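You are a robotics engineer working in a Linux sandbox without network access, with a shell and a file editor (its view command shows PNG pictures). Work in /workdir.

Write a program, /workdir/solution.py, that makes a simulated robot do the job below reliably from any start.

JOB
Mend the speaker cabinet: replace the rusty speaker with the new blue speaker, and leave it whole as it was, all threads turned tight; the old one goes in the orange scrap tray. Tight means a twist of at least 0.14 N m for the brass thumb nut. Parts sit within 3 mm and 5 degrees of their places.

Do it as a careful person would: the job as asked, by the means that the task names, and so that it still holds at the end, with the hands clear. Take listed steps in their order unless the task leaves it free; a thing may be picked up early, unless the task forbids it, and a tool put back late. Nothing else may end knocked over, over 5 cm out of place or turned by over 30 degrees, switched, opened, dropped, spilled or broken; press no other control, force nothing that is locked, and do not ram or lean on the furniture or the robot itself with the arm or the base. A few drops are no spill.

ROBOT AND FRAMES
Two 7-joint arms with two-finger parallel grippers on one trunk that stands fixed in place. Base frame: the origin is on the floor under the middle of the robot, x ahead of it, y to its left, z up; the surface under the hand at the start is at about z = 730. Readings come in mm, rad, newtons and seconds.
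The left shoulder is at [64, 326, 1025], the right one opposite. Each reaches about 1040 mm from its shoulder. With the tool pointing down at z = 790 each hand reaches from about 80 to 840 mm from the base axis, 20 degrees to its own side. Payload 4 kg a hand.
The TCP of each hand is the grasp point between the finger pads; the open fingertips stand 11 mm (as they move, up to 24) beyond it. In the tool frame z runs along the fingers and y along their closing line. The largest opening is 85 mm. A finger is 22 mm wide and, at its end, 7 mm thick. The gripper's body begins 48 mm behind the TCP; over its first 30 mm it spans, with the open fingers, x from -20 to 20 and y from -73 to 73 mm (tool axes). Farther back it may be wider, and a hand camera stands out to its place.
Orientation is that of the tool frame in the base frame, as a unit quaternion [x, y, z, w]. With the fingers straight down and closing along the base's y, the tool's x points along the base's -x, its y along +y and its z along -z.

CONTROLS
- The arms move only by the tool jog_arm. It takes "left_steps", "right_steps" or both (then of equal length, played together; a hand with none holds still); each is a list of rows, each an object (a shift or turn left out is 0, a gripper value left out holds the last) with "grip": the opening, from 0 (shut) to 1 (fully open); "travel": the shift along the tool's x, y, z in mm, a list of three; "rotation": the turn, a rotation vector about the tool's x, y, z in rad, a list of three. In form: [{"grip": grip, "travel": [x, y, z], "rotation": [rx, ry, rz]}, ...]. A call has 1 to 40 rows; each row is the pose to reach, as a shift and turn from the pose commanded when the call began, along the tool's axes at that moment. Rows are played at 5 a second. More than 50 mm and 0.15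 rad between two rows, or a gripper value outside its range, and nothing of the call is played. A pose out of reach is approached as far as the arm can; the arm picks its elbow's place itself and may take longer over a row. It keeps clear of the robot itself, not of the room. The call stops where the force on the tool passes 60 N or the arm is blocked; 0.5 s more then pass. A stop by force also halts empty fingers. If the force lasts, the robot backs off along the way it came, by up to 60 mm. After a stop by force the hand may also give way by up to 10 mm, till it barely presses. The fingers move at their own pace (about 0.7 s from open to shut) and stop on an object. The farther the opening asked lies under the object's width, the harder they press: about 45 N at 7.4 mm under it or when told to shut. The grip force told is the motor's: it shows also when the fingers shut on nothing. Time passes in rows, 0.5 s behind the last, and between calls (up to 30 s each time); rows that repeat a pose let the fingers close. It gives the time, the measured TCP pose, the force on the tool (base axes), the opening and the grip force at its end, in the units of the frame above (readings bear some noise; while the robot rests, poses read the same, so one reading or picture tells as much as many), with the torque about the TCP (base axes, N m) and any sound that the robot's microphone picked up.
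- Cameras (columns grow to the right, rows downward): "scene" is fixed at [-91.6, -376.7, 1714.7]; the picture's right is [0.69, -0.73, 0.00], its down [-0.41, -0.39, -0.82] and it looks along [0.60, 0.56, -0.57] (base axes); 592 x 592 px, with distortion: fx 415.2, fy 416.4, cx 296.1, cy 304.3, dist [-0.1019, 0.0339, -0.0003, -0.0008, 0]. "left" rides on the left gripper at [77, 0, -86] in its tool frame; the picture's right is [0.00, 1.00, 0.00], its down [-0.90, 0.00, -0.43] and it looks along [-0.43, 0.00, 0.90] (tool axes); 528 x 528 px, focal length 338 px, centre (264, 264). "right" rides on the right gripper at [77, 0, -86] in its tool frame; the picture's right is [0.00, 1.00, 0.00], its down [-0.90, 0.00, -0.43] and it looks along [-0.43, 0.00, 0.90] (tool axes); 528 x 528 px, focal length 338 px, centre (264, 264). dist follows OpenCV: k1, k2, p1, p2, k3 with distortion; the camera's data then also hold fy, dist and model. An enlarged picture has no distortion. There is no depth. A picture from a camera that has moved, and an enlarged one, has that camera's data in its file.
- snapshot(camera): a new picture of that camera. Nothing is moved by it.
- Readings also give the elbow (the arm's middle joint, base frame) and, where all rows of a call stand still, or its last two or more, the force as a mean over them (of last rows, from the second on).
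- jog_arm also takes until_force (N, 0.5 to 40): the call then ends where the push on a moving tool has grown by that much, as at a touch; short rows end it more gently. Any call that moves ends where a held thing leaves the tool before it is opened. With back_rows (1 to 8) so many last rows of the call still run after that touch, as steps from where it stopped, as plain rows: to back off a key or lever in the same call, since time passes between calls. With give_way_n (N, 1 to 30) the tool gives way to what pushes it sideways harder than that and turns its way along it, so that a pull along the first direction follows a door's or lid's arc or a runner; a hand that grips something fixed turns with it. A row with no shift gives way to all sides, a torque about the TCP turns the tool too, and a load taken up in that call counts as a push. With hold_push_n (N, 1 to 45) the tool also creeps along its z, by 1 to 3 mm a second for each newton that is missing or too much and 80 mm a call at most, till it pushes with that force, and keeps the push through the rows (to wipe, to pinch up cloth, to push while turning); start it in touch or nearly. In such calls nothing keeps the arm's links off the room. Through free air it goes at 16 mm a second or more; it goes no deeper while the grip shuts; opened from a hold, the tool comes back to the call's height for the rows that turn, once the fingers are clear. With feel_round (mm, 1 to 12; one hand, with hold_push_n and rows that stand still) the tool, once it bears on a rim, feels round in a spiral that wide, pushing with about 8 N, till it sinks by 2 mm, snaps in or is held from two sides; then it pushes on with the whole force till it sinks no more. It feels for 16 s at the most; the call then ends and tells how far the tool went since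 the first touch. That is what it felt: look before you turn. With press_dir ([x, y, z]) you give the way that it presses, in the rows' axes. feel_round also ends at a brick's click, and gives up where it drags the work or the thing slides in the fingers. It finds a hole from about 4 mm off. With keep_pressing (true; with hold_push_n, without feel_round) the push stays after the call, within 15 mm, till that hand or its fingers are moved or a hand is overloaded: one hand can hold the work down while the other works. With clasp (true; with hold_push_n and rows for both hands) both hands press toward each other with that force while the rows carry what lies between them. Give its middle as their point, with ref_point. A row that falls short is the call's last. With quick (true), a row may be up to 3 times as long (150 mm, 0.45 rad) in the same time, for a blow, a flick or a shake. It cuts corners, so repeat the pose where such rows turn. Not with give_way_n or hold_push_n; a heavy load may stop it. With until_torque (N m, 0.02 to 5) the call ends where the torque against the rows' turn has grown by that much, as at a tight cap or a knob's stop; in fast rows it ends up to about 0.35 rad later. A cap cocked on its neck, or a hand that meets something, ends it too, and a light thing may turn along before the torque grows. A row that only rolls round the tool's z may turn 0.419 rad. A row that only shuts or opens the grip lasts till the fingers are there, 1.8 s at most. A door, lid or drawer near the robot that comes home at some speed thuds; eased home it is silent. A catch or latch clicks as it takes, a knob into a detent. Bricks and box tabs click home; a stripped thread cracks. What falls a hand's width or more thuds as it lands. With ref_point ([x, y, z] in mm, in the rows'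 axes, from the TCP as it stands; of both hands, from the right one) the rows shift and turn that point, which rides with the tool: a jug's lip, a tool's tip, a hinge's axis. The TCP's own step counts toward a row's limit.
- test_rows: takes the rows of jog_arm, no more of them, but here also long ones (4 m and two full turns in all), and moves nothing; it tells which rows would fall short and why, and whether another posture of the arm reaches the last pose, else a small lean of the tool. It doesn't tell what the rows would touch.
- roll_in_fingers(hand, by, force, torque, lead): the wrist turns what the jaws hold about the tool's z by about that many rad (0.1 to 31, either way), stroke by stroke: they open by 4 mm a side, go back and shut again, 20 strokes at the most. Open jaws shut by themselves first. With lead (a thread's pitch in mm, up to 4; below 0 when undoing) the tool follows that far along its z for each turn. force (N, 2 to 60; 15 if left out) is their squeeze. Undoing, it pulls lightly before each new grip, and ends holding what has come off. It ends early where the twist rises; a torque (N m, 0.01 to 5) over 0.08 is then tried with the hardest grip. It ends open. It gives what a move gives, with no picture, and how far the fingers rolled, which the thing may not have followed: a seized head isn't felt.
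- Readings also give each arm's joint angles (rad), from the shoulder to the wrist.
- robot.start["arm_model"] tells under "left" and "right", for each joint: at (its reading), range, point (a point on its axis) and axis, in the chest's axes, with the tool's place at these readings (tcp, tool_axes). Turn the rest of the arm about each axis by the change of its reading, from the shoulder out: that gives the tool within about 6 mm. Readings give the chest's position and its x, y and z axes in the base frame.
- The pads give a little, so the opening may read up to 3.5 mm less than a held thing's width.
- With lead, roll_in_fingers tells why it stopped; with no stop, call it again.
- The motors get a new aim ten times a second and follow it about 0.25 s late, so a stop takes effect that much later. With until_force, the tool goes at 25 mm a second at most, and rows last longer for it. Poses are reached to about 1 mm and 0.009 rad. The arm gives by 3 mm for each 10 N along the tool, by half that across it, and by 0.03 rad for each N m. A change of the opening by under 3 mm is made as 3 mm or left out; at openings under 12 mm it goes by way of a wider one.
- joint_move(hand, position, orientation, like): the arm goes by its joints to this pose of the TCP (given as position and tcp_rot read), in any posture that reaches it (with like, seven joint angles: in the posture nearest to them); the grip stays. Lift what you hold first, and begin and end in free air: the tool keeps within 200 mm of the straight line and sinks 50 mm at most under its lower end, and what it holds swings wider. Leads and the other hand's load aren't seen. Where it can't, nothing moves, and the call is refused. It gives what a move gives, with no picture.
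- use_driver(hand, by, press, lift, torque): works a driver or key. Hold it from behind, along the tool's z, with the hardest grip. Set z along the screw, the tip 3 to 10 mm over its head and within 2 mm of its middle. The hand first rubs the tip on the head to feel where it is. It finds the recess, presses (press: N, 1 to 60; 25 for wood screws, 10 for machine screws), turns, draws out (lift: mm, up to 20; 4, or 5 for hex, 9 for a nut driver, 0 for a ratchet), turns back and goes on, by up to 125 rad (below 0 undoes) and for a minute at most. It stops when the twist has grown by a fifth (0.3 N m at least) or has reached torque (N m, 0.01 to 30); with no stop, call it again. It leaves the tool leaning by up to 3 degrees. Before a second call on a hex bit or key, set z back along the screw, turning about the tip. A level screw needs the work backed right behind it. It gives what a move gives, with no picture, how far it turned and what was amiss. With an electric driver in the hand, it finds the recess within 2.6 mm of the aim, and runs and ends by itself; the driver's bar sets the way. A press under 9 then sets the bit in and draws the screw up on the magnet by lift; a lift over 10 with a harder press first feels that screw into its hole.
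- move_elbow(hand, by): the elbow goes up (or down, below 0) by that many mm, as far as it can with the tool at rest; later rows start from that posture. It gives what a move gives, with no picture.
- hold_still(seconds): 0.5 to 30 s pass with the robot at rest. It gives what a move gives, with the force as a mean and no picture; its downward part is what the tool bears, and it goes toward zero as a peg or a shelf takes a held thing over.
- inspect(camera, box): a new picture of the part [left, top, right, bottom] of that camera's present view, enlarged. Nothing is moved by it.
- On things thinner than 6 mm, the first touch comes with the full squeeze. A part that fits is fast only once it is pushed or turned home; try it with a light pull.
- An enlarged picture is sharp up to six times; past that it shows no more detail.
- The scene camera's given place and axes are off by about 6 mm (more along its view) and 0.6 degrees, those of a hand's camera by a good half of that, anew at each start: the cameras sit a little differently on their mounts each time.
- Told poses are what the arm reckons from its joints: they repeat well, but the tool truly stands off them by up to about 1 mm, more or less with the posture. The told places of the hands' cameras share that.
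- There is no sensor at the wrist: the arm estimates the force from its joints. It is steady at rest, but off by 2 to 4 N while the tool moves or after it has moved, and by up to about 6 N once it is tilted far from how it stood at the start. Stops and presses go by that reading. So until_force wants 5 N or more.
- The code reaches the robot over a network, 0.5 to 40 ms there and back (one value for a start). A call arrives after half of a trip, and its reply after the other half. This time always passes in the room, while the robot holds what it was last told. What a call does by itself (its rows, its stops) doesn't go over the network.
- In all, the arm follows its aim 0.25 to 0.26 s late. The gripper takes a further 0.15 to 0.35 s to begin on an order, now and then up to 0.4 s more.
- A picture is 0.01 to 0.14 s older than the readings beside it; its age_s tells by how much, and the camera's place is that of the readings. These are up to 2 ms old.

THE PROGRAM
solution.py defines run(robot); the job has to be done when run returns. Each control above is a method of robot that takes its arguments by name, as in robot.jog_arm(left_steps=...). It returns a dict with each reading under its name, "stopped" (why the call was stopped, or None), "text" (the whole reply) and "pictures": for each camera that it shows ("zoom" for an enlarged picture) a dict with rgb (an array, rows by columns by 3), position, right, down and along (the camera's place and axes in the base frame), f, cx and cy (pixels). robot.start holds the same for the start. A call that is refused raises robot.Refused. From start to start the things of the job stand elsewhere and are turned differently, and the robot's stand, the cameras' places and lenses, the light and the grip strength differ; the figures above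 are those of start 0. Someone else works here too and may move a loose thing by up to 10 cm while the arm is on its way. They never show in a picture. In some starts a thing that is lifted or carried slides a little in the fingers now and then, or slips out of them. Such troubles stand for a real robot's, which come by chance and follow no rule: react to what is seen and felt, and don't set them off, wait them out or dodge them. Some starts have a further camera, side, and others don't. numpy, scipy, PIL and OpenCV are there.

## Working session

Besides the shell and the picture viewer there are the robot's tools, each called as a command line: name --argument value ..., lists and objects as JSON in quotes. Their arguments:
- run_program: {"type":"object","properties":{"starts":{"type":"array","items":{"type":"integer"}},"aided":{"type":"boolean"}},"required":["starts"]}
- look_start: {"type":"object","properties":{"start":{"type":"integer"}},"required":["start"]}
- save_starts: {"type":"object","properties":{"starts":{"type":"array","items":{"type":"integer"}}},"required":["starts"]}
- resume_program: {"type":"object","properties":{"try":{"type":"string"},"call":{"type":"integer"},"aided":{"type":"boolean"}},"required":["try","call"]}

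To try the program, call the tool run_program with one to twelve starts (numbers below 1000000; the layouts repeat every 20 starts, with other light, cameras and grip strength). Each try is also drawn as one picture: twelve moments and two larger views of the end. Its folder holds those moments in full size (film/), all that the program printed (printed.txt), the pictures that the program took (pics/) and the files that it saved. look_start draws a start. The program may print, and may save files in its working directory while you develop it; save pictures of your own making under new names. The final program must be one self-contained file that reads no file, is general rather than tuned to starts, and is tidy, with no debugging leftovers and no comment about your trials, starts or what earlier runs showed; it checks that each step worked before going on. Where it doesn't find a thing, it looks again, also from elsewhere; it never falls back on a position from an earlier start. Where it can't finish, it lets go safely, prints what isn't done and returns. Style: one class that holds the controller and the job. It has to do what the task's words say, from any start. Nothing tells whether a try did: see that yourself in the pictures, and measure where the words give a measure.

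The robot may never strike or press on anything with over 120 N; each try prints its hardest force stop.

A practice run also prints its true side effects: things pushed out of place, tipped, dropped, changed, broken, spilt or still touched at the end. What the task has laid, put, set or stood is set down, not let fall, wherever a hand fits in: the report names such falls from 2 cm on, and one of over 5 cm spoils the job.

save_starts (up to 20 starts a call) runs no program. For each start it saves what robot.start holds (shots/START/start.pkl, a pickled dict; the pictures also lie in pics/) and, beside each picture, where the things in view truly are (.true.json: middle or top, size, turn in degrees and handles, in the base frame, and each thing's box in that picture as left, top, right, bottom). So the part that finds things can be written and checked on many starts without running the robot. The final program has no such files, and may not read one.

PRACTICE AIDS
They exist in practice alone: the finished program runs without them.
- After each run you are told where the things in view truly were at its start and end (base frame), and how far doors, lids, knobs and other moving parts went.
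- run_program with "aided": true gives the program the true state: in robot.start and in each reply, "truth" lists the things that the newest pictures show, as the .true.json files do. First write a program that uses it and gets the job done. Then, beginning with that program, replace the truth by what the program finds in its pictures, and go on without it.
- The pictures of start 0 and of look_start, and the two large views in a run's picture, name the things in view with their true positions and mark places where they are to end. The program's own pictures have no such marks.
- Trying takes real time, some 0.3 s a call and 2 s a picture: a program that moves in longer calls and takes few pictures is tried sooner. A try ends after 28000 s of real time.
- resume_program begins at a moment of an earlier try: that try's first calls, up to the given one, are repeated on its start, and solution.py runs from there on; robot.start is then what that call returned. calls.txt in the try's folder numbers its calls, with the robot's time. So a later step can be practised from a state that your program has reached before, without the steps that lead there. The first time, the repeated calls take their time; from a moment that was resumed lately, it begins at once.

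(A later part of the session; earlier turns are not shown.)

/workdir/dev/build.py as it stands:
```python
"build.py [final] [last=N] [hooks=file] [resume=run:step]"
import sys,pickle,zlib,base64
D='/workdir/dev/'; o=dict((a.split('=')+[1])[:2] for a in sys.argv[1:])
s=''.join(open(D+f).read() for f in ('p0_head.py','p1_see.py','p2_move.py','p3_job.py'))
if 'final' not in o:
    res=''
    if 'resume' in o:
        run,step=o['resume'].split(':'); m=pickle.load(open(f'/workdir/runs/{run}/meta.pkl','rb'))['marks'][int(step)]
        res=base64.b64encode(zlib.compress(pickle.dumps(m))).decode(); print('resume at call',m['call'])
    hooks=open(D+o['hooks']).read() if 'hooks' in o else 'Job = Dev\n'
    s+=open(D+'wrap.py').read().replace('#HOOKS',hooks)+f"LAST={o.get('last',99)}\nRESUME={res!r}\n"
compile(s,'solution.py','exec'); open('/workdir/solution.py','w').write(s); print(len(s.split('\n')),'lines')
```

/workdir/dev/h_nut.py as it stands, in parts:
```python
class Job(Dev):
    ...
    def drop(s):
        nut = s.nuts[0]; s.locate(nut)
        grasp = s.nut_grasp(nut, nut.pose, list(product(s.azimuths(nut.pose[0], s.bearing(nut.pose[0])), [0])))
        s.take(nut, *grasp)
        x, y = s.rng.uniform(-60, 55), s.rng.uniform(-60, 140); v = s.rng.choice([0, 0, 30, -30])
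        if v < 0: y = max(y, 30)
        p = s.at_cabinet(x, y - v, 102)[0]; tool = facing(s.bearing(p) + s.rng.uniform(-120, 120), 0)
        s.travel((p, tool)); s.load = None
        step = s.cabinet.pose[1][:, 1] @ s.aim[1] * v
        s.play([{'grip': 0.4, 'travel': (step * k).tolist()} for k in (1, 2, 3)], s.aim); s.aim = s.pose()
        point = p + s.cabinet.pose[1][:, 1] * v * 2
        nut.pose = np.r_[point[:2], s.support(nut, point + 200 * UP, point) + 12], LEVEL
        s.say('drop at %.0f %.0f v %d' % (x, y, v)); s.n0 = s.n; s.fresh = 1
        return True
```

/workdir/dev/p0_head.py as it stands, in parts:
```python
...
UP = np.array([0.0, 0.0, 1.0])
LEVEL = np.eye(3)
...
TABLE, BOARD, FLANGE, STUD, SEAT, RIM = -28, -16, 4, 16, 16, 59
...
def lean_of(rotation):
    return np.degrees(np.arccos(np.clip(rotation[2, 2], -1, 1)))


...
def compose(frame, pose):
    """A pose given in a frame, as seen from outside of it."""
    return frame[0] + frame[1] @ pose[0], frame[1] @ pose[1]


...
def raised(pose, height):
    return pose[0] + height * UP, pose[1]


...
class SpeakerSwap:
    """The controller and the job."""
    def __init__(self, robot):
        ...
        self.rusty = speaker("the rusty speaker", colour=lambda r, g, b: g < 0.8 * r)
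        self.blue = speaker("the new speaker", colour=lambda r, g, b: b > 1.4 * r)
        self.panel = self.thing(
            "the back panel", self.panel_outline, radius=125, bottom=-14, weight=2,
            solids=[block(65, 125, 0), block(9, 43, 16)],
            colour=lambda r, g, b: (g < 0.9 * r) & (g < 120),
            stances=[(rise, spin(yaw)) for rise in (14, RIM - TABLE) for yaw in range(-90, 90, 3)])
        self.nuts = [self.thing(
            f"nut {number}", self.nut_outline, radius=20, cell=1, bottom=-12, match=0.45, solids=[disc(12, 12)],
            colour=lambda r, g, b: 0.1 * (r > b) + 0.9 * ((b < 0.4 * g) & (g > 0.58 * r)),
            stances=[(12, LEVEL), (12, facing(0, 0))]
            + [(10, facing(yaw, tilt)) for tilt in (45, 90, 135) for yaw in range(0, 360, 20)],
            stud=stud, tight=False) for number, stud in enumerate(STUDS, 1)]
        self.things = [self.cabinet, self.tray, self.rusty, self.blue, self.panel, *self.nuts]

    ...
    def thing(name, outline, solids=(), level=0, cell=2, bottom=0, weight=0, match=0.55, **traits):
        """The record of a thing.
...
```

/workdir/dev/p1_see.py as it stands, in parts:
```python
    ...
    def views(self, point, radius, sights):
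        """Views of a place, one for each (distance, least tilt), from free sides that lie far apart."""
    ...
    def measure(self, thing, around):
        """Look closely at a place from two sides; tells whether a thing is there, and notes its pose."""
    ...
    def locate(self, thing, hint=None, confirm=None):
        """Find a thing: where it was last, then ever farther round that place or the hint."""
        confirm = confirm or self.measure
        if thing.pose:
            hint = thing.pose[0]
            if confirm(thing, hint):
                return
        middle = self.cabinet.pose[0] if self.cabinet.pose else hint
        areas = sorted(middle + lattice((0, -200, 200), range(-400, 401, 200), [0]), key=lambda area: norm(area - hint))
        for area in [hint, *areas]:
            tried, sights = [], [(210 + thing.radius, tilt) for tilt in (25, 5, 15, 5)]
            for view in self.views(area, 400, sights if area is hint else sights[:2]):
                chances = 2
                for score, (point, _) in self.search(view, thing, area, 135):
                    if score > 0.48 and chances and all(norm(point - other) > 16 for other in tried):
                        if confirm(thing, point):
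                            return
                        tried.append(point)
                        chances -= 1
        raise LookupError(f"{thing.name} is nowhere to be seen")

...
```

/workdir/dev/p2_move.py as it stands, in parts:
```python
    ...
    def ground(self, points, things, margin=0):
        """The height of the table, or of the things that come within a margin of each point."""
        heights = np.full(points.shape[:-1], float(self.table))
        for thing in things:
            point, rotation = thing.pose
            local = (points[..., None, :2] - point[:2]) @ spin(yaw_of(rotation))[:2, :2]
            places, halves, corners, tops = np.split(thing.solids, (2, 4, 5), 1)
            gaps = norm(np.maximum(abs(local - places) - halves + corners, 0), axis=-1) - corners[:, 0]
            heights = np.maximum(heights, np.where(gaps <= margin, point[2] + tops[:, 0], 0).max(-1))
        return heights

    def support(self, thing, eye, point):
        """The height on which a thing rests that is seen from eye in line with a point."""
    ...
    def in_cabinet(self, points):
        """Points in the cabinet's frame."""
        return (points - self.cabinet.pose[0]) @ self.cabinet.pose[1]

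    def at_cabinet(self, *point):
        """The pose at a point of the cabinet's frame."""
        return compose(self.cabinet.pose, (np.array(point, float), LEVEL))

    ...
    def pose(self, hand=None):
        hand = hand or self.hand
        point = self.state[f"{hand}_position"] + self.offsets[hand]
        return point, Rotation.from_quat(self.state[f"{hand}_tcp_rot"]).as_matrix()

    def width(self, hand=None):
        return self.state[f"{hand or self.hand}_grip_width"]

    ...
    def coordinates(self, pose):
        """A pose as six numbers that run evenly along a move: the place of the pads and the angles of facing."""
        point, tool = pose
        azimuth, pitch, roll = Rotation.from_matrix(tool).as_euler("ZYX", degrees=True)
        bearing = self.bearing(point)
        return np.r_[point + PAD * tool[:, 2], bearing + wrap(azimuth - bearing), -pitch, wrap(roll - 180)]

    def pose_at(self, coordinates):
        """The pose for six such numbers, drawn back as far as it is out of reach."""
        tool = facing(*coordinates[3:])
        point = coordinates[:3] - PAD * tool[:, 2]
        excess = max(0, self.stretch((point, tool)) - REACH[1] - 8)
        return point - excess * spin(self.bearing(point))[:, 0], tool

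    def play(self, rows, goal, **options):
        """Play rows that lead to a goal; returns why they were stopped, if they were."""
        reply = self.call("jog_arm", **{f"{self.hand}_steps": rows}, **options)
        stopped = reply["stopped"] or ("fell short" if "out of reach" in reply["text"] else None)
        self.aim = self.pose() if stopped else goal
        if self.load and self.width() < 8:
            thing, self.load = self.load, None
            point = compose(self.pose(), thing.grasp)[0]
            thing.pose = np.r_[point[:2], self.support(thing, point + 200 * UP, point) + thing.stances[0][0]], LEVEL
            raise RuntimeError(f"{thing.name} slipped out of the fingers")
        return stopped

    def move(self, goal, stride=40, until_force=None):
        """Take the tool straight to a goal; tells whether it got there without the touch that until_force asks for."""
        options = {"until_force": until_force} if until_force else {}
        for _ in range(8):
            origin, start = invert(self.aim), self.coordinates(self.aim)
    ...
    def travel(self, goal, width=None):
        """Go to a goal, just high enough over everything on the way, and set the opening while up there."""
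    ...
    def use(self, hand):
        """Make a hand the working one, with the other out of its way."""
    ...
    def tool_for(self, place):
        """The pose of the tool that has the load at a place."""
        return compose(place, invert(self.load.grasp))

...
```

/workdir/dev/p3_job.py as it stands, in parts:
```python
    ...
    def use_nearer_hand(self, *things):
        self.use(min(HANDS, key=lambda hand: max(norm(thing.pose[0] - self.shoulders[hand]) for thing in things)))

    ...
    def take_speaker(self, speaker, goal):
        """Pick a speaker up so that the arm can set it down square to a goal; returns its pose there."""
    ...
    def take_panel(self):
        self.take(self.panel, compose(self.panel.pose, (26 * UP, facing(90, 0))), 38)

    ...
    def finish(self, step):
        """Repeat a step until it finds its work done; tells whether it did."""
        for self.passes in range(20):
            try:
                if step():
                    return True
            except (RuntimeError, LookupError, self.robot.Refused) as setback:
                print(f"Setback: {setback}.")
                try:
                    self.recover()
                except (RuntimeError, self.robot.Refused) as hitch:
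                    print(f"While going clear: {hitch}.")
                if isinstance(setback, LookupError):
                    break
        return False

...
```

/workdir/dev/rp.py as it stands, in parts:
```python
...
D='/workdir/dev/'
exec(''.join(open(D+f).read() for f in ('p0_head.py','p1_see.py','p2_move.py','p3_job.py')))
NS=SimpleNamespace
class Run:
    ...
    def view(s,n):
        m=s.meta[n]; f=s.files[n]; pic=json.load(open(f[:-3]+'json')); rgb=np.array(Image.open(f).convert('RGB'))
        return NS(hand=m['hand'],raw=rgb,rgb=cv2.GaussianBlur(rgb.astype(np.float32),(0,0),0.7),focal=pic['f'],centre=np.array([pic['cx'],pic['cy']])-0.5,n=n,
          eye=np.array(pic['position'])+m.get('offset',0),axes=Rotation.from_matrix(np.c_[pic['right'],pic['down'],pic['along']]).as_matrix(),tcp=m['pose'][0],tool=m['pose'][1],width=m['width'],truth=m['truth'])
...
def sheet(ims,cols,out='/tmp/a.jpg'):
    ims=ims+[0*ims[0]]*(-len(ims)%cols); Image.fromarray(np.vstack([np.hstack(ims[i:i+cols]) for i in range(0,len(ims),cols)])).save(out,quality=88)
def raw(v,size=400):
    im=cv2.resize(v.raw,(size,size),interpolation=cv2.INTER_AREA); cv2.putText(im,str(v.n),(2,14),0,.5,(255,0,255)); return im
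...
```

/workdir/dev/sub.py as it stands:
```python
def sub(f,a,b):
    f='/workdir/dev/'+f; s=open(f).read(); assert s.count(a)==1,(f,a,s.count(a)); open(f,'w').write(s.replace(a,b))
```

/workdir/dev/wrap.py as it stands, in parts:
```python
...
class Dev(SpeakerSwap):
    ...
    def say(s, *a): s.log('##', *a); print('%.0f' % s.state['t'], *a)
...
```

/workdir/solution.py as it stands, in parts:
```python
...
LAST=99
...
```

```bash
cd /workdir/dev; python3 - <<'E'
from sub import sub
sub('p0_head.py','bottom=-12, match=0.45,','bottom=-12, match=0.5,')
sub('p1_see.py','''[(210 + thing.radius, tilt) for tilt in (25, 5, 15, 5)]''','''[(210 + thing.radius + 20 * (self.passes % 3), tilt) for tilt in (25, 5, 15, 5)]''')
sub('p3_job.py','''        for self.passes in range(20):
''','''        searches = 0
        for self.passes in range(20):
''')
sub('p3_job.py','''                if isinstance(setback, LookupError):
                    break
''','''                searches += isinstance(setback, LookupError)
                if searches > 1:
                    break
''')
E
cd ../runs; for f in 016_start20[17]/log.txt 016_start210/log.txt 015_start127/log.txt; do grep -B5 -m3 "^RuntimeError.*slipped" $f >/dev/null; grep -B3 "left the tool" $f | grep "^ *[0-9]" | sed -e 's/ q \[[^]]*\]//; s/ F \[[^]]*\]//' | cut -c1-120; echo; done | head -60
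```

```text
 240  400.0 l jog_ 6 [686.7 296.1 776.8] [-83.4   0.1   0.1] T 0.09 w 33.2 {'until_force': 8} 
 241  401.3 l jog_ 1 [686.7 296.1 776.7] [-83.4   0.1   0.1] T 0.08 w 18.1  
 242  403.4 l jog_ 8 [686.9 296.2 795.4] [-83.4   0.1   0.1] T 0.08 w 18.1  
 243  404.6 l jog_ 2 [687.1 295.8 860.9] [-83.4   0.1   0.1] T 0.03 w 0.0  ['stopped in row 2 (left hand): the held thin

 101  210.0 l jog_ 1 [631.  139.2 806.5] [126.4  -0.2  -0.4] T -0.11 w 19.8  
 102  212.1 l jog_ 8 [631.7 140.1 824.2] [126.4  -0.2  -0.4] T -0.20 w 19.8  
 103  213.7 l jog_ 1 [631.4 139.4 859.5] [126.4  -0.2  -0.4] T 0.05 w 19.8  
 104  216.0 l jog_ 8 [687.7 426.3 859.3] [128.4  -0.2   0.4] T -0.07 w 8.4  ['stopped in row 8 (left hand): the held thi
 212  374.0 l jog_ 5 [687.4 425.4 776.5] [ 8.6 -0.1 -0.1] T 0.21 w 33.4 {'until_force': 8} 
 213  375.2 l jog_ 1 [687.4 425.4 776.6] [ 8.6 -0.1 -0.1] T 0.21 w 17.9  
 214  377.0 l jog_ 8 [687.4 425.7 793.3] [ 8.6 -0.1 -0.1] T -0.15 w 0.0  ['stopped in row 8 (left hand): the held thing 

 103  212.1 l jog_ 8 [632.  237.5 825.6] [135.8  -0.3   0. ] T 0.03 w 19.5  
 104  212.8 l jog_ 1 [631.9 237.5 860.6] [135.8  -0.3   0. ] T -0.06 w 19.5  
 105  215.1 l jog_ 8 [688.8 524.  860.2] [137.2  -0.    0. ] T 0.09 w 19.5  
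 106  216.3 l jog_ 4 [689.7 523.9 839.6] [137.2  -0.    0.1] T 0.16 w 4.5 {'until_force': 15} ['stopped in row 2 (left h
 244  419.1 l jog_ 1 [689.4 523.9 776.9] [17.2 -0.  -0.1] T 0.27 w 19.2  
 245  421.3 l jog_ 8 [689.2 523.9 795.2] [17.2 -0.  -0.1] T 0.15 w 19.2  
 246  422.4 l jog_ 2 [689.3 524.5 860.9] [17.2 -0.  -0.1] T 0.07 w 19.2  
 247  424.1 l jog_ 8 [679.3 342.9 860.9] [6.1 0.  0.1] T 0.09 w 0.0  ['heard: thud', 'stopped in row 6 (left hand): the 
 545  884.3 l jog_ 1 [690.8 523.4 778.2] [16.9  0.   0.2] T 0.07 w 18.5  
 546  886.4 l jog_ 8 [690.3 523.  795.1] [16.8  0.   0.2] T 0.06 w 18.5  
 547  887.3 l jog_ 2 [691.  523.5 861.8] [16.9  0.   0.2] T 0.15 w 18.5  
 548  888.5 l jog_ 5 [696.7 407.  862.3] [22.   0.2  0.2] T 0.15 w 0.0  ['stopped in row 4 (left hand): the held thing l

 474  917.8 r jog_ 8 [ 757.9 -193.9  814.7] [21.2 15.2 -0. ] T -0.33 w 53.0  
 475  918.8 r jog_ 2 [ 757.1 -194.3  881.3] [21.2 15.1 -0.1] T 0.05 w 53.0  
 476  921.6 r jog_ 8 [678.8  89.1 881.6] [31.  15.3 -0.1] T -0.27 w 53.0  
 477  923.0 r jog_ 1 [678.3  89.9 842.9] [31.4 15.2  0. ] T 0.08 w 38.6  ['stopped in row 1 (right hand): the held thing
 478  923.4 r jog_ 1 [678.3  89.9 843.3] [31.4 15.2  0. ] T 0.03 w 0.0  ['stopped in row 1 (right hand): the held thing 
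```

```bash
cd /workdir/dev; cat > h_big.py <<'E'
class Job(Dev):
    def steps(s):
        s.rng = np.random.default_rng(int(s.robot.start['pictures']['left']['rgb'].sum()) % 100000)
        base = SpeakerSwap.steps(s); out = base[:3]
        out += [('pd', s.panel_drop), ('pg', partial(s.get, s.open_cabinet))] + base[3:7]
        out += [('rd', s.rusty_drop), ('rg', partial(s.get, s.scrap_speaker))]
        out += [('bd', s.blue_drop), ('bg', partial(s.get, s.fit_speaker))] * 2
        return out[s.stepno:LAST]
    def get(s, step):
        ok = step()
        if ok: print('  ok after', s.passes, 'passes', s.n - s.n0, 'calls')
        return ok
    def shed(s, a, b, lo, hi):
        thing = s.load; f = s.rng.uniform(lo, hi); v = s.rng.choice([0, 35, 35])
        ca, cb = s.coordinates(a), s.coordinates(b); way = (cb - ca)[:3] * [1, 1, 0]; way /= norm(way)
        c = ca + f * (cb - ca); c[:3] -= way * v; pose = s.pose_at(c)
        z = s.cabinet.pose[0][2] + RIM + 9 - thing.bottom
        s.travel(raised(pose, z - compose(pose, thing.grasp)[0][2])); s.load = None
        s.play([{'grip': min(1, s.width() / 85 + .2), 'travel': (way @ s.aim[1] * v * k).tolist()} for k in (1, 2)], s.aim); s.aim = s.pose()
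        point = compose(s.pose(), thing.grasp)[0]; s.fall(thing, point)
        s.move(raised(s.aim, 60)); s.n0 = s.n
        vs = list(s.views(thing.pose[0] + thing.level * UP, thing.radius + 15, [(155 + thing.radius / 2, 0)] * 3))
        key = {'the back panel': 'panel', 'the rusty speaker': 'rusty', 'the new speaker': 'blue'}[thing.name]
        t = [t for t in s.truth if key in t['name']]
        s.say('drop', key, s.in_cabinet(point).round()[:2], 'v', v, '->', *((s.in_cabinet(np.array(t[0]['centre'])).round(), 'tilt', t[0]['tilt']) if t else ()), [v.n for v in vs])
        return True
    def panel_drop(s):
        s.use('left'); s.locate(s.panel); s.take_panel()
        a, b = s.tool_for(s.at_cabinet(-126, 290, 0)), s.tool_for(s.at_cabinet(0, 0, 0))
        return s.shed(*((a, b) if s.rng.random() < .5 else (b, a)), 0.2, 0.8)
    def rusty_drop(s):
        s.use_nearer_hand(s.cabinet, s.tray); s.locate(s.rusty)
        place = s.take_speaker(s.rusty, raised(s.tray.pose, 4))
        return s.shed(s.aim, s.tool_for(place), 0.2, 0.8)
    def blue_drop(s):
        s.use_nearer_hand(s.cabinet, s.blue); s.locate(s.blue)
        s.home = getattr(s, 'home', s.blue.pose)
        place = s.take_speaker(s.blue, s.cabinet.pose)
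        return s.shed(s.tool_for((s.home[0], place[1])), s.tool_for(place), 0.4, 0.85)
E
python3 - <<'E'
from sub import sub
sub('p2_move.py','''            thing, self.load = self.load, None
            point = compose(self.pose(), thing.grasp)[0]
            thing.pose = np.r_[point[:2], self.support(thing, point + 200 * UP, point) + thing.stances[0][0]], LEVEL
            raise RuntimeError(f"{thing.name} slipped out of the fingers")
        return stopped
''','''            thing, self.load = self.load, None
            self.fall(thing, compose(self.pose(), thing.grasp)[0])
            raise RuntimeError(f"{thing.name} slipped out of the fingers")
        return stopped

    def fall(self, thing, point):
        """Note where a thing has probably landed that fell from a point."""
        height = self.support(thing, point + 200 * UP, point) + thing.stances[0][0]
        thing.pose = np.r_[point[:2], height], LEVEL
''')
sub('p2_move.py','''            heights = np.maximum(heights, np.where(gaps <= margin, point[2] + tops[:, 0], 0).max(-1))
''','''            tops = point[2] + tops[:, 0] * abs(rotation[2, 2]) + halves @ abs(rotation[2, :2]) * (lean_of(rotation) > 3)
            heights = np.maximum(heights, np.where(gaps <= margin, tops, 0).max(-1))
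''')
sub('h_nut.py','''        nut.pose = np.r_[point[:2], s.support(nut, point + 200 * UP, point) + 12], LEVEL
''','''        s.fall(nut, point)
''')
E
sed -i 's/for self.passes in range(20)/for self.passes in range(20)/' p3_job.py
cat >> h_big.py <<'E'
    def locate(s, thing, hint=None, confirm=None):
        if getattr(s, 'n0', 0) and thing not in s.nuts and s.n - s.n0 < 30 and not s.measure(thing, thing.pose[0]):
            s.say('  not seen'); list(s.views(thing.pose[0], 400, [(210 + thing.radius, t) for t in (25, 5)])); raise Stop
        super().locate(thing, hint, confirm)
E
python3 build.py hooks=h_big.py
```

```text
1316 lines
```

```bash
cd /workdir/dev; python3 - <<'E'
s=open('h_big.py').read()
a=s.index("        base = "); b=s.index("        return out[")
open('h_pan.py','w').write(s[:a]+"""        base = SpeakerSwap.steps(s); out = base[:1] + [('pd', s.panel_drop), ('pg', partial(s.get, s.open_cabinet))] * 4
"""+s[b:])
open('h_big.py','w').write(s.replace("out += [('pd', s.panel_drop), ('pg', partial(s.get, s.open_cabinet))] + base[3:7]","out += base[3:7]"))
E
python3 build.py hooks=h_pan.py
```

```text
1313 lines
```

run_program --starts '[220,225,227,234,221,223]' --aided true

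```text
start 220: the program ran to its end; ended at 102 s after 71 calls; force stops 0; side effects: none; picture: runs/017_start220/film.png
truly, at the start (base frame, mm): new blue speaker middle [736.0, -125.0, 766.0], turned -8.0 degrees; brass thumb nut middle [632.0, 239.0, 774.0], turned -90.0 degrees; brass thumb nut middle [632.0, 141.0, 774.0], turned -90.0 degrees; brown back panel middle [681.0, 190.0, 818.0], turned -90.0 degrees; rusty speaker middle [681.0, 190.0, 782.0], turned -90.0 degrees; cab scrap top [568.0, -120.0, 746.0], turned -90.0 degrees; orange scrap tray middle [568.0, -120.0, 756.0], turned -90.0 degrees; cream speaker cabinet middle [670.0, 190.0, 779.0], turned -90.0 degrees; speaker cabinet work board middle [646.0, 190.0, 744.0], turned -90.0 degrees; purple jack plug middle [840.0, 472.0, 736.0], turned -180.0 degrees
truly, at the end (base frame, mm): new blue speaker middle [736.0, -125.0, 766.0], turned -8.0 degrees; brass thumb nut middle [632.0, 239.0, 774.0], turned -90.0 degrees; brass thumb nut middle [730.0, 239.0, 774.0], turned -90.0 degrees; brass thumb nut middle [632.0, 141.0, 774.0], turned -90.0 degrees; brass thumb nut middle [730.0, 141.0, 774.0], turned -90.0 degrees; brown back panel middle [588.0, 398.0, 795.0], turned -88.0 degrees; rusty speaker middle [681.0, 190.0, 782.0], turned -90.0 degrees; cab scrap top [568.0, -120.0, 746.0], turned -90.0 degrees; cream speaker cabinet middle [670.0, 190.0, 779.0], turned -90.0 degrees; speaker cabinet work board middle [646.0, 190.0, 744.0], turned -90.0 degrees; purple jack plug middle [840.0, 472.0, 736.0], turned -180.0 degrees; purple jack plug middle [882.0, 472.0, 736.0], turned 180.0 degrees; purple patch lead middle [861.0, 580.0, 733.0]
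88 drop panel [-91. 210.] v 0 -> [-96. 207.  37.] tilt 21 [51, 55, 58]
97   not seen
t 102.4

start 225: the program ran to its end; ended at 103 s after 69 calls; force stops 0; side effects: none; picture: runs/017_start225/film.png
truly, at the start (base frame, mm): new blue speaker middle [737.0, 25.0, 766.0], turned 99.0 degrees; brass thumb nut middle [632.0, 289.0, 774.0], turned -90.0 degrees; brass thumb nut middle [632.0, 191.0, 774.0], turned -90.0 degrees; brown back panel middle [681.0, 240.0, 818.0], turned -90.0 degrees; rusty speaker middle [681.0, 240.0, 782.0], turned -90.0 degrees; cab scrap top [568.0, -70.0, 746.0], turned -90.0 degrees; orange scrap tray middle [568.0, -70.0, 756.0], turned -90.0 degrees; cream speaker cabinet middle [670.0, 240.0, 779.0], turned -90.0 degrees; speaker cabinet work board middle [646.0, 240.0, 744.0], turned -90.0 degrees
truly, at the end (base frame, mm): new blue speaker middle [737.0, 25.0, 766.0], turned 99.0 degrees; brass thumb nut middle [632.0, 289.0, 774.0], turned -90.0 degrees; brass thumb nut middle [730.0, 289.0, 774.0], turned -90.0 degrees; brass thumb nut middle [632.0, 191.0, 774.0], turned -90.0 degrees; brass thumb nut middle [730.0, 191.0, 774.0], turned -90.0 degrees; brown back panel middle [594.0, 440.0, 796.0], turned -89.0 degrees; rusty speaker middle [681.0, 240.0, 782.0], turned -90.0 degrees; cab scrap top [568.0, -70.0, 746.0], turned -90.0 degrees; cream speaker cabinet middle [670.0, 240.0, 779.0], turned -90.0 degrees; speaker cabinet work board middle [646.0, 240.0, 744.0], turned -90.0 degrees; purple jack plug middle [840.0, 522.0, 736.0], turned -180.0 degrees; purple jack plug middle [882.0, 522.0, 736.0], turned 180.0 degrees; purple patch lead middle [861.0, 630.0, 733.0]
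91 drop panel [-66. 152.] v 35 -> [-87. 200.  36.] tilt 21 [50, 54, 57]
98   not seen
t 103.3

start 227: the program ran to its end; ended at 206 s after 143 calls; force stops 0; side effects: none; picture: runs/017_start227/film.png
truly, at the start (base frame, mm): new blue speaker middle [760.0, -193.0, 766.0], turned 170.0 degrees; brass thumb nut middle [632.0, 139.0, 774.0], turned -90.0 degrees; brass thumb nut middle [632.0, 41.0, 774.0], turned -90.0 degrees; brown back panel middle [681.0, 90.0, 818.0], turned -90.0 degrees; rusty speaker middle [681.0, 90.0, 782.0], turned -90.0 degrees; cab scrap top [568.0, -220.0, 746.0], turned -90.0 degrees; orange scrap tray middle [568.0, -220.0, 756.0], turned -90.0 degrees; cream speaker cabinet middle [670.0, 90.0, 779.0], turned -90.0 degrees; speaker cabinet work board middle [646.0, 90.0, 744.0], turned -90.0 degrees
truly, at the end (base frame, mm): new blue speaker middle [760.0, -193.0, 766.0], turned 170.0 degrees; brass thumb nut middle [632.0, 139.0, 774.0], turned -90.0 degrees; brass thumb nut middle [730.0, 139.0, 774.0], turned -90.0 degrees; brass thumb nut middle [632.0, 41.0, 774.0], turned -90.0 degrees; brass thumb nut middle [730.0, 41.0, 774.0], turned -90.0 degrees; brown back panel middle [626.0, 248.0, 807.0], turned -94.0 degrees; rusty speaker middle [681.0, 90.0, 782.0], turned -90.0 degrees; cab scrap top [568.0, -220.0, 746.0], turned -90.0 degrees; cream speaker cabinet middle [670.0, 90.0, 779.0], turned -90.0 degrees; speaker cabinet work board middle [646.0, 90.0, 744.0], turned -90.0 degrees; purple jack plug middle [840.0, 372.0, 736.0], turned -180.0 degrees; purple jack plug middle [882.0, 372.0, 736.0], turned 180.0 degrees; speaker cabinet leaflet middle [985.0, 100.0, 863.0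], turned -84.0 degrees
88 drop panel [-48. 110.] v 35 -> [-39.  98.  64.] tilt 4 [50, 53, 56]
  ok after 1 passes 55 calls
192 drop panel [-67. 151.] v 35 -> [-54. 158.  48.] tilt 28 [123, 127, 130]
200   not seen
t 205.7

start 234: the program ran to its end; ended at 104 s after 69 calls; force stops 0; side effects: none; picture: runs/017_start234/film.png
truly, at the start (base frame, mm): new blue speaker middle [736.0, -200.0, 766.0], turned -90.0 degrees; brass thumb nut middle [632.0, 89.0, 774.0], turned -90.0 degrees; brass thumb nut middle [632.0, -9.0, 774.0], turned -90.0 degrees; brown back panel middle [681.0, 40.0, 818.0], turned -90.0 degrees; rusty speaker middle [681.0, 40.0, 782.0], turned -90.0 degrees; cab scrap top [568.0, -270.0, 746.0], turned -90.0 degrees; orange scrap tray middle [568.0, -270.0, 756.0], turned -90.0 degrees; cream speaker cabinet middle [670.0, 40.0, 779.0], turned -90.0 degrees; speaker cabinet work board middle [646.0, 40.0, 744.0], turned -90.0 degrees
truly, at the end (base frame, mm): new blue speaker middle [736.0, -200.0, 766.0], turned -90.0 degrees; brass thumb nut middle [631.0, 89.0, 774.0], turned -90.0 degrees; brass thumb nut middle [729.0, 89.0, 774.0], turned -90.0 degrees; brass thumb nut middle [632.0, -9.0, 774.0], turned -90.0 degrees; brass thumb nut middle [730.0, -9.0, 774.0], turned -90.0 degrees; brown back panel middle [602.0, 216.0, 802.0], turned -87.0 degrees; rusty speaker middle [681.0, 40.0, 782.0], turned -90.0 degrees; cab scrap top [568.0, -270.0, 746.0], turned -90.0 degrees; cream speaker cabinet middle [670.0, 40.0, 779.0], turned -90.0 degrees; speaker cabinet work board middle [646.0, 40.0, 744.0], turned -90.0 degrees; purple jack plug middle [840.0, 322.0, 736.0], turned -180.0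 degrees; purple jack plug middle [882.0, 322.0, 736.0], turned 180.0 degrees
92 drop panel [-83. 190.] v 35 -> [-79. 176.  43.] tilt 24 [50, 54, 57]
99   not seen
t 104.0

start 221: the program ran to its end; ended at 103 s after 70 calls; force stops 0; side effects: none; picture: runs/017_start221/film.png
truly, at the start (base frame, mm): new blue speaker middle [813.0, -154.0, 766.0], turned -92.0 degrees; brass thumb nut middle [632.0, 189.0, 774.0], turned -90.0 degrees; brass thumb nut middle [632.0, 91.0, 774.0], turned -90.0 degrees; brown back panel middle [681.0, 140.0, 818.0], turned -90.0 degrees; rusty speaker middle [681.0, 140.0, 782.0], turned -90.0 degrees; cab scrap top [568.0, -170.0, 746.0], turned -90.0 degrees; orange scrap tray middle [568.0, -170.0, 756.0], turned -90.0 degrees; cream speaker cabinet middle [670.0, 140.0, 779.0], turned -90.0 degrees; speaker cabinet work board middle [646.0, 140.0, 744.0], turned -90.0 degrees
truly, at the end (base frame, mm): new blue speaker middle [813.0, -154.0, 766.0], turned -92.0 degrees; brass thumb nut middle [632.0, 189.0, 774.0], turned -90.0 degrees; brass thumb nut middle [730.0, 189.0, 774.0], turned -90.0 degrees; brass thumb nut middle [632.0, 91.0, 774.0], turned -90.0 degrees; brass thumb nut middle [730.0, 91.0, 774.0], turned -90.0 degrees; brown back panel middle [589.0, 353.0, 795.0], turned -91.0 degrees; rusty speaker middle [681.0, 140.0, 782.0], turned -90.0 degrees; cab scrap top [568.0, -170.0, 746.0], turned -90.0 degrees; cream speaker cabinet middle [670.0, 140.0, 779.0], turned -90.0 degrees; speaker cabinet work board middle [646.0, 140.0, 744.0], turned -90.0 degrees; purple jack plug middle [840.0, 422.0, 736.0], turned -180.0 degrees; purple jack plug middle [882.0,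 422.0, 736.0], turned 180.0 degrees; purple patch lead middle [861.0, 530.0, 733.0]
89 drop panel [-85. 195.] v 35 -> [-92. 212.  36.] tilt 21 [50, 54, 57]
98   not seen
t 103.1

start 223: the program ran to its end; ended at 103 s after 69 calls; force stops 0; side effects: none; picture: runs/017_start223/film.png
truly, at the start (base frame, mm): new blue speaker middle [744.0, -159.0, 766.0], turned 48.0 degrees; brass thumb nut middle [632.0, 189.0, 774.0], turned -90.0 degrees; brass thumb nut middle [632.0, 91.0, 774.0], turned -90.0 degrees; brown back panel middle [681.0, 140.0, 818.0], turned -90.0 degrees; rusty speaker middle [681.0, 140.0, 782.0], turned -90.0 degrees; cab scrap top [568.0, -170.0, 746.0], turned -90.0 degrees; orange scrap tray middle [568.0, -170.0, 756.0], turned -90.0 degrees; cream speaker cabinet middle [670.0, 140.0, 779.0], turned -90.0 degrees; speaker cabinet work board middle [646.0, 140.0, 744.0], turned -90.0 degrees
truly, at the end (base frame, mm): new blue speaker middle [744.0, -159.0, 766.0], turned 48.0 degrees; brass thumb nut middle [632.0, 189.0, 774.0], turned -90.0 degrees; brass thumb nut middle [730.0, 189.0, 774.0], turned -90.0 degrees; brass thumb nut middle [632.0, 91.0, 774.0], turned -90.0 degrees; brass thumb nut middle [730.0, 91.0, 774.0], turned -90.0 degrees; brown back panel middle [646.0, 218.0, 822.0], turned -90.0 degrees; rusty speaker middle [681.0, 140.0, 782.0], turned -90.0 degrees; cab scrap top [568.0, -170.0, 746.0], turned -90.0 degrees; cream speaker cabinet middle [670.0, 140.0, 779.0], turned -90.0 degrees; speaker cabinet work board middle [646.0, 140.0, 744.0], turned -90.0 degrees; speaker cabinet leaflet middle [990.0, 146.0, 863.0], turned -89.0 degrees; orange scrap tray middle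 [568.0, -170.0, 756.0], turned -90.0 degrees; black power plug middle [840.0, -129.0, 736.0], turned 0.0 degrees; purple jack plug middle [840.0, 422.0, 736.0], turned -180.0 degrees
90 drop panel [-22.  50.] v 35 -> [-36.  77.  63.] tilt 4 [50, 54, 57]
97   not seen
t 102.6
```

```bash
cd /workdir/dev; python3 - <<'E'
from rp import *
ims=[]
for name,ns in (('017_start220',(51,55)),('017_start227',(123,127)),('017_start223',(50,54)),('017_start234',(50,54))):
    r=Run(name); ims+=[raw(r.view(n),340) for n in ns]
sheet(ims,4)
E
tail -8 ../runs/017_start223/log.txt | grep "search\|>" | cut -c1-200;  grep "search\|>" ../runs/017_start223/log.txt | tail -3 | cut -c1-200
```

```text
   search the back panel 60 0.0s 0.51 [682.  213.2 773. ] l0
   search the back panel 63 0.1s 0.54 [664.9 221.6 773. ] l0
   > measure the back panel False [673.9 223.1 751.8] yaw 3.5 lean 0.5 head 109 [60, 63] 0.05 0.04 0.04 0.06 0.04 0.04 0.04 0.04 0.08 0.08 0.04 0.05 0.06 0.04 0.05 0.05
   search the back panel 60 0.0s 0.51 [682.  213.2 773. ] l0
   search the back panel 63 0.1s 0.54 [664.9 221.6 773. ] l0
   > measure the back panel False [673.9 223.1 751.8] yaw 3.5 lean 0.5 head 109 [60, 63] 0.05 0.04 0.04 0.06 0.04 0.04 0.04 0.04 0.08 0.08 0.04 0.05 0.06 0.04 0.05 0.05
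```

View /tmp/a.jpg

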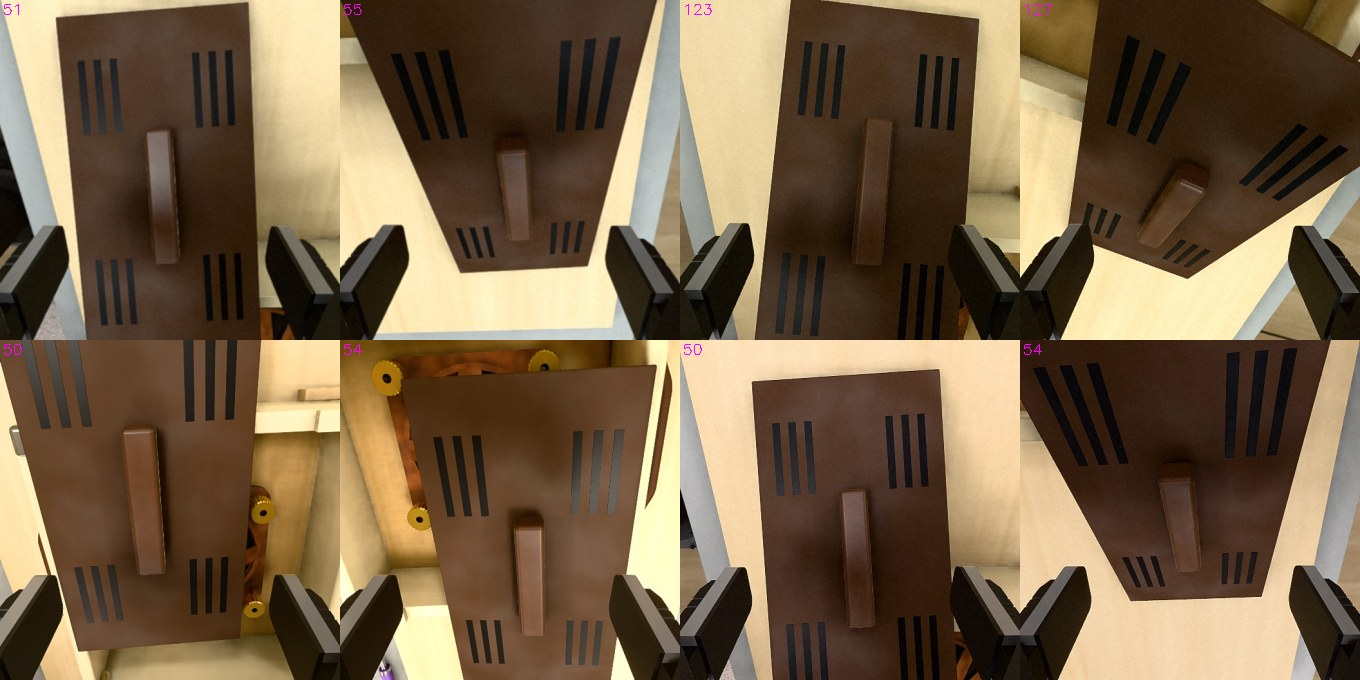

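```bash
cd /workdir/dev; python3 build.py hooks=h_big.py
```

```text
1316 lines
```

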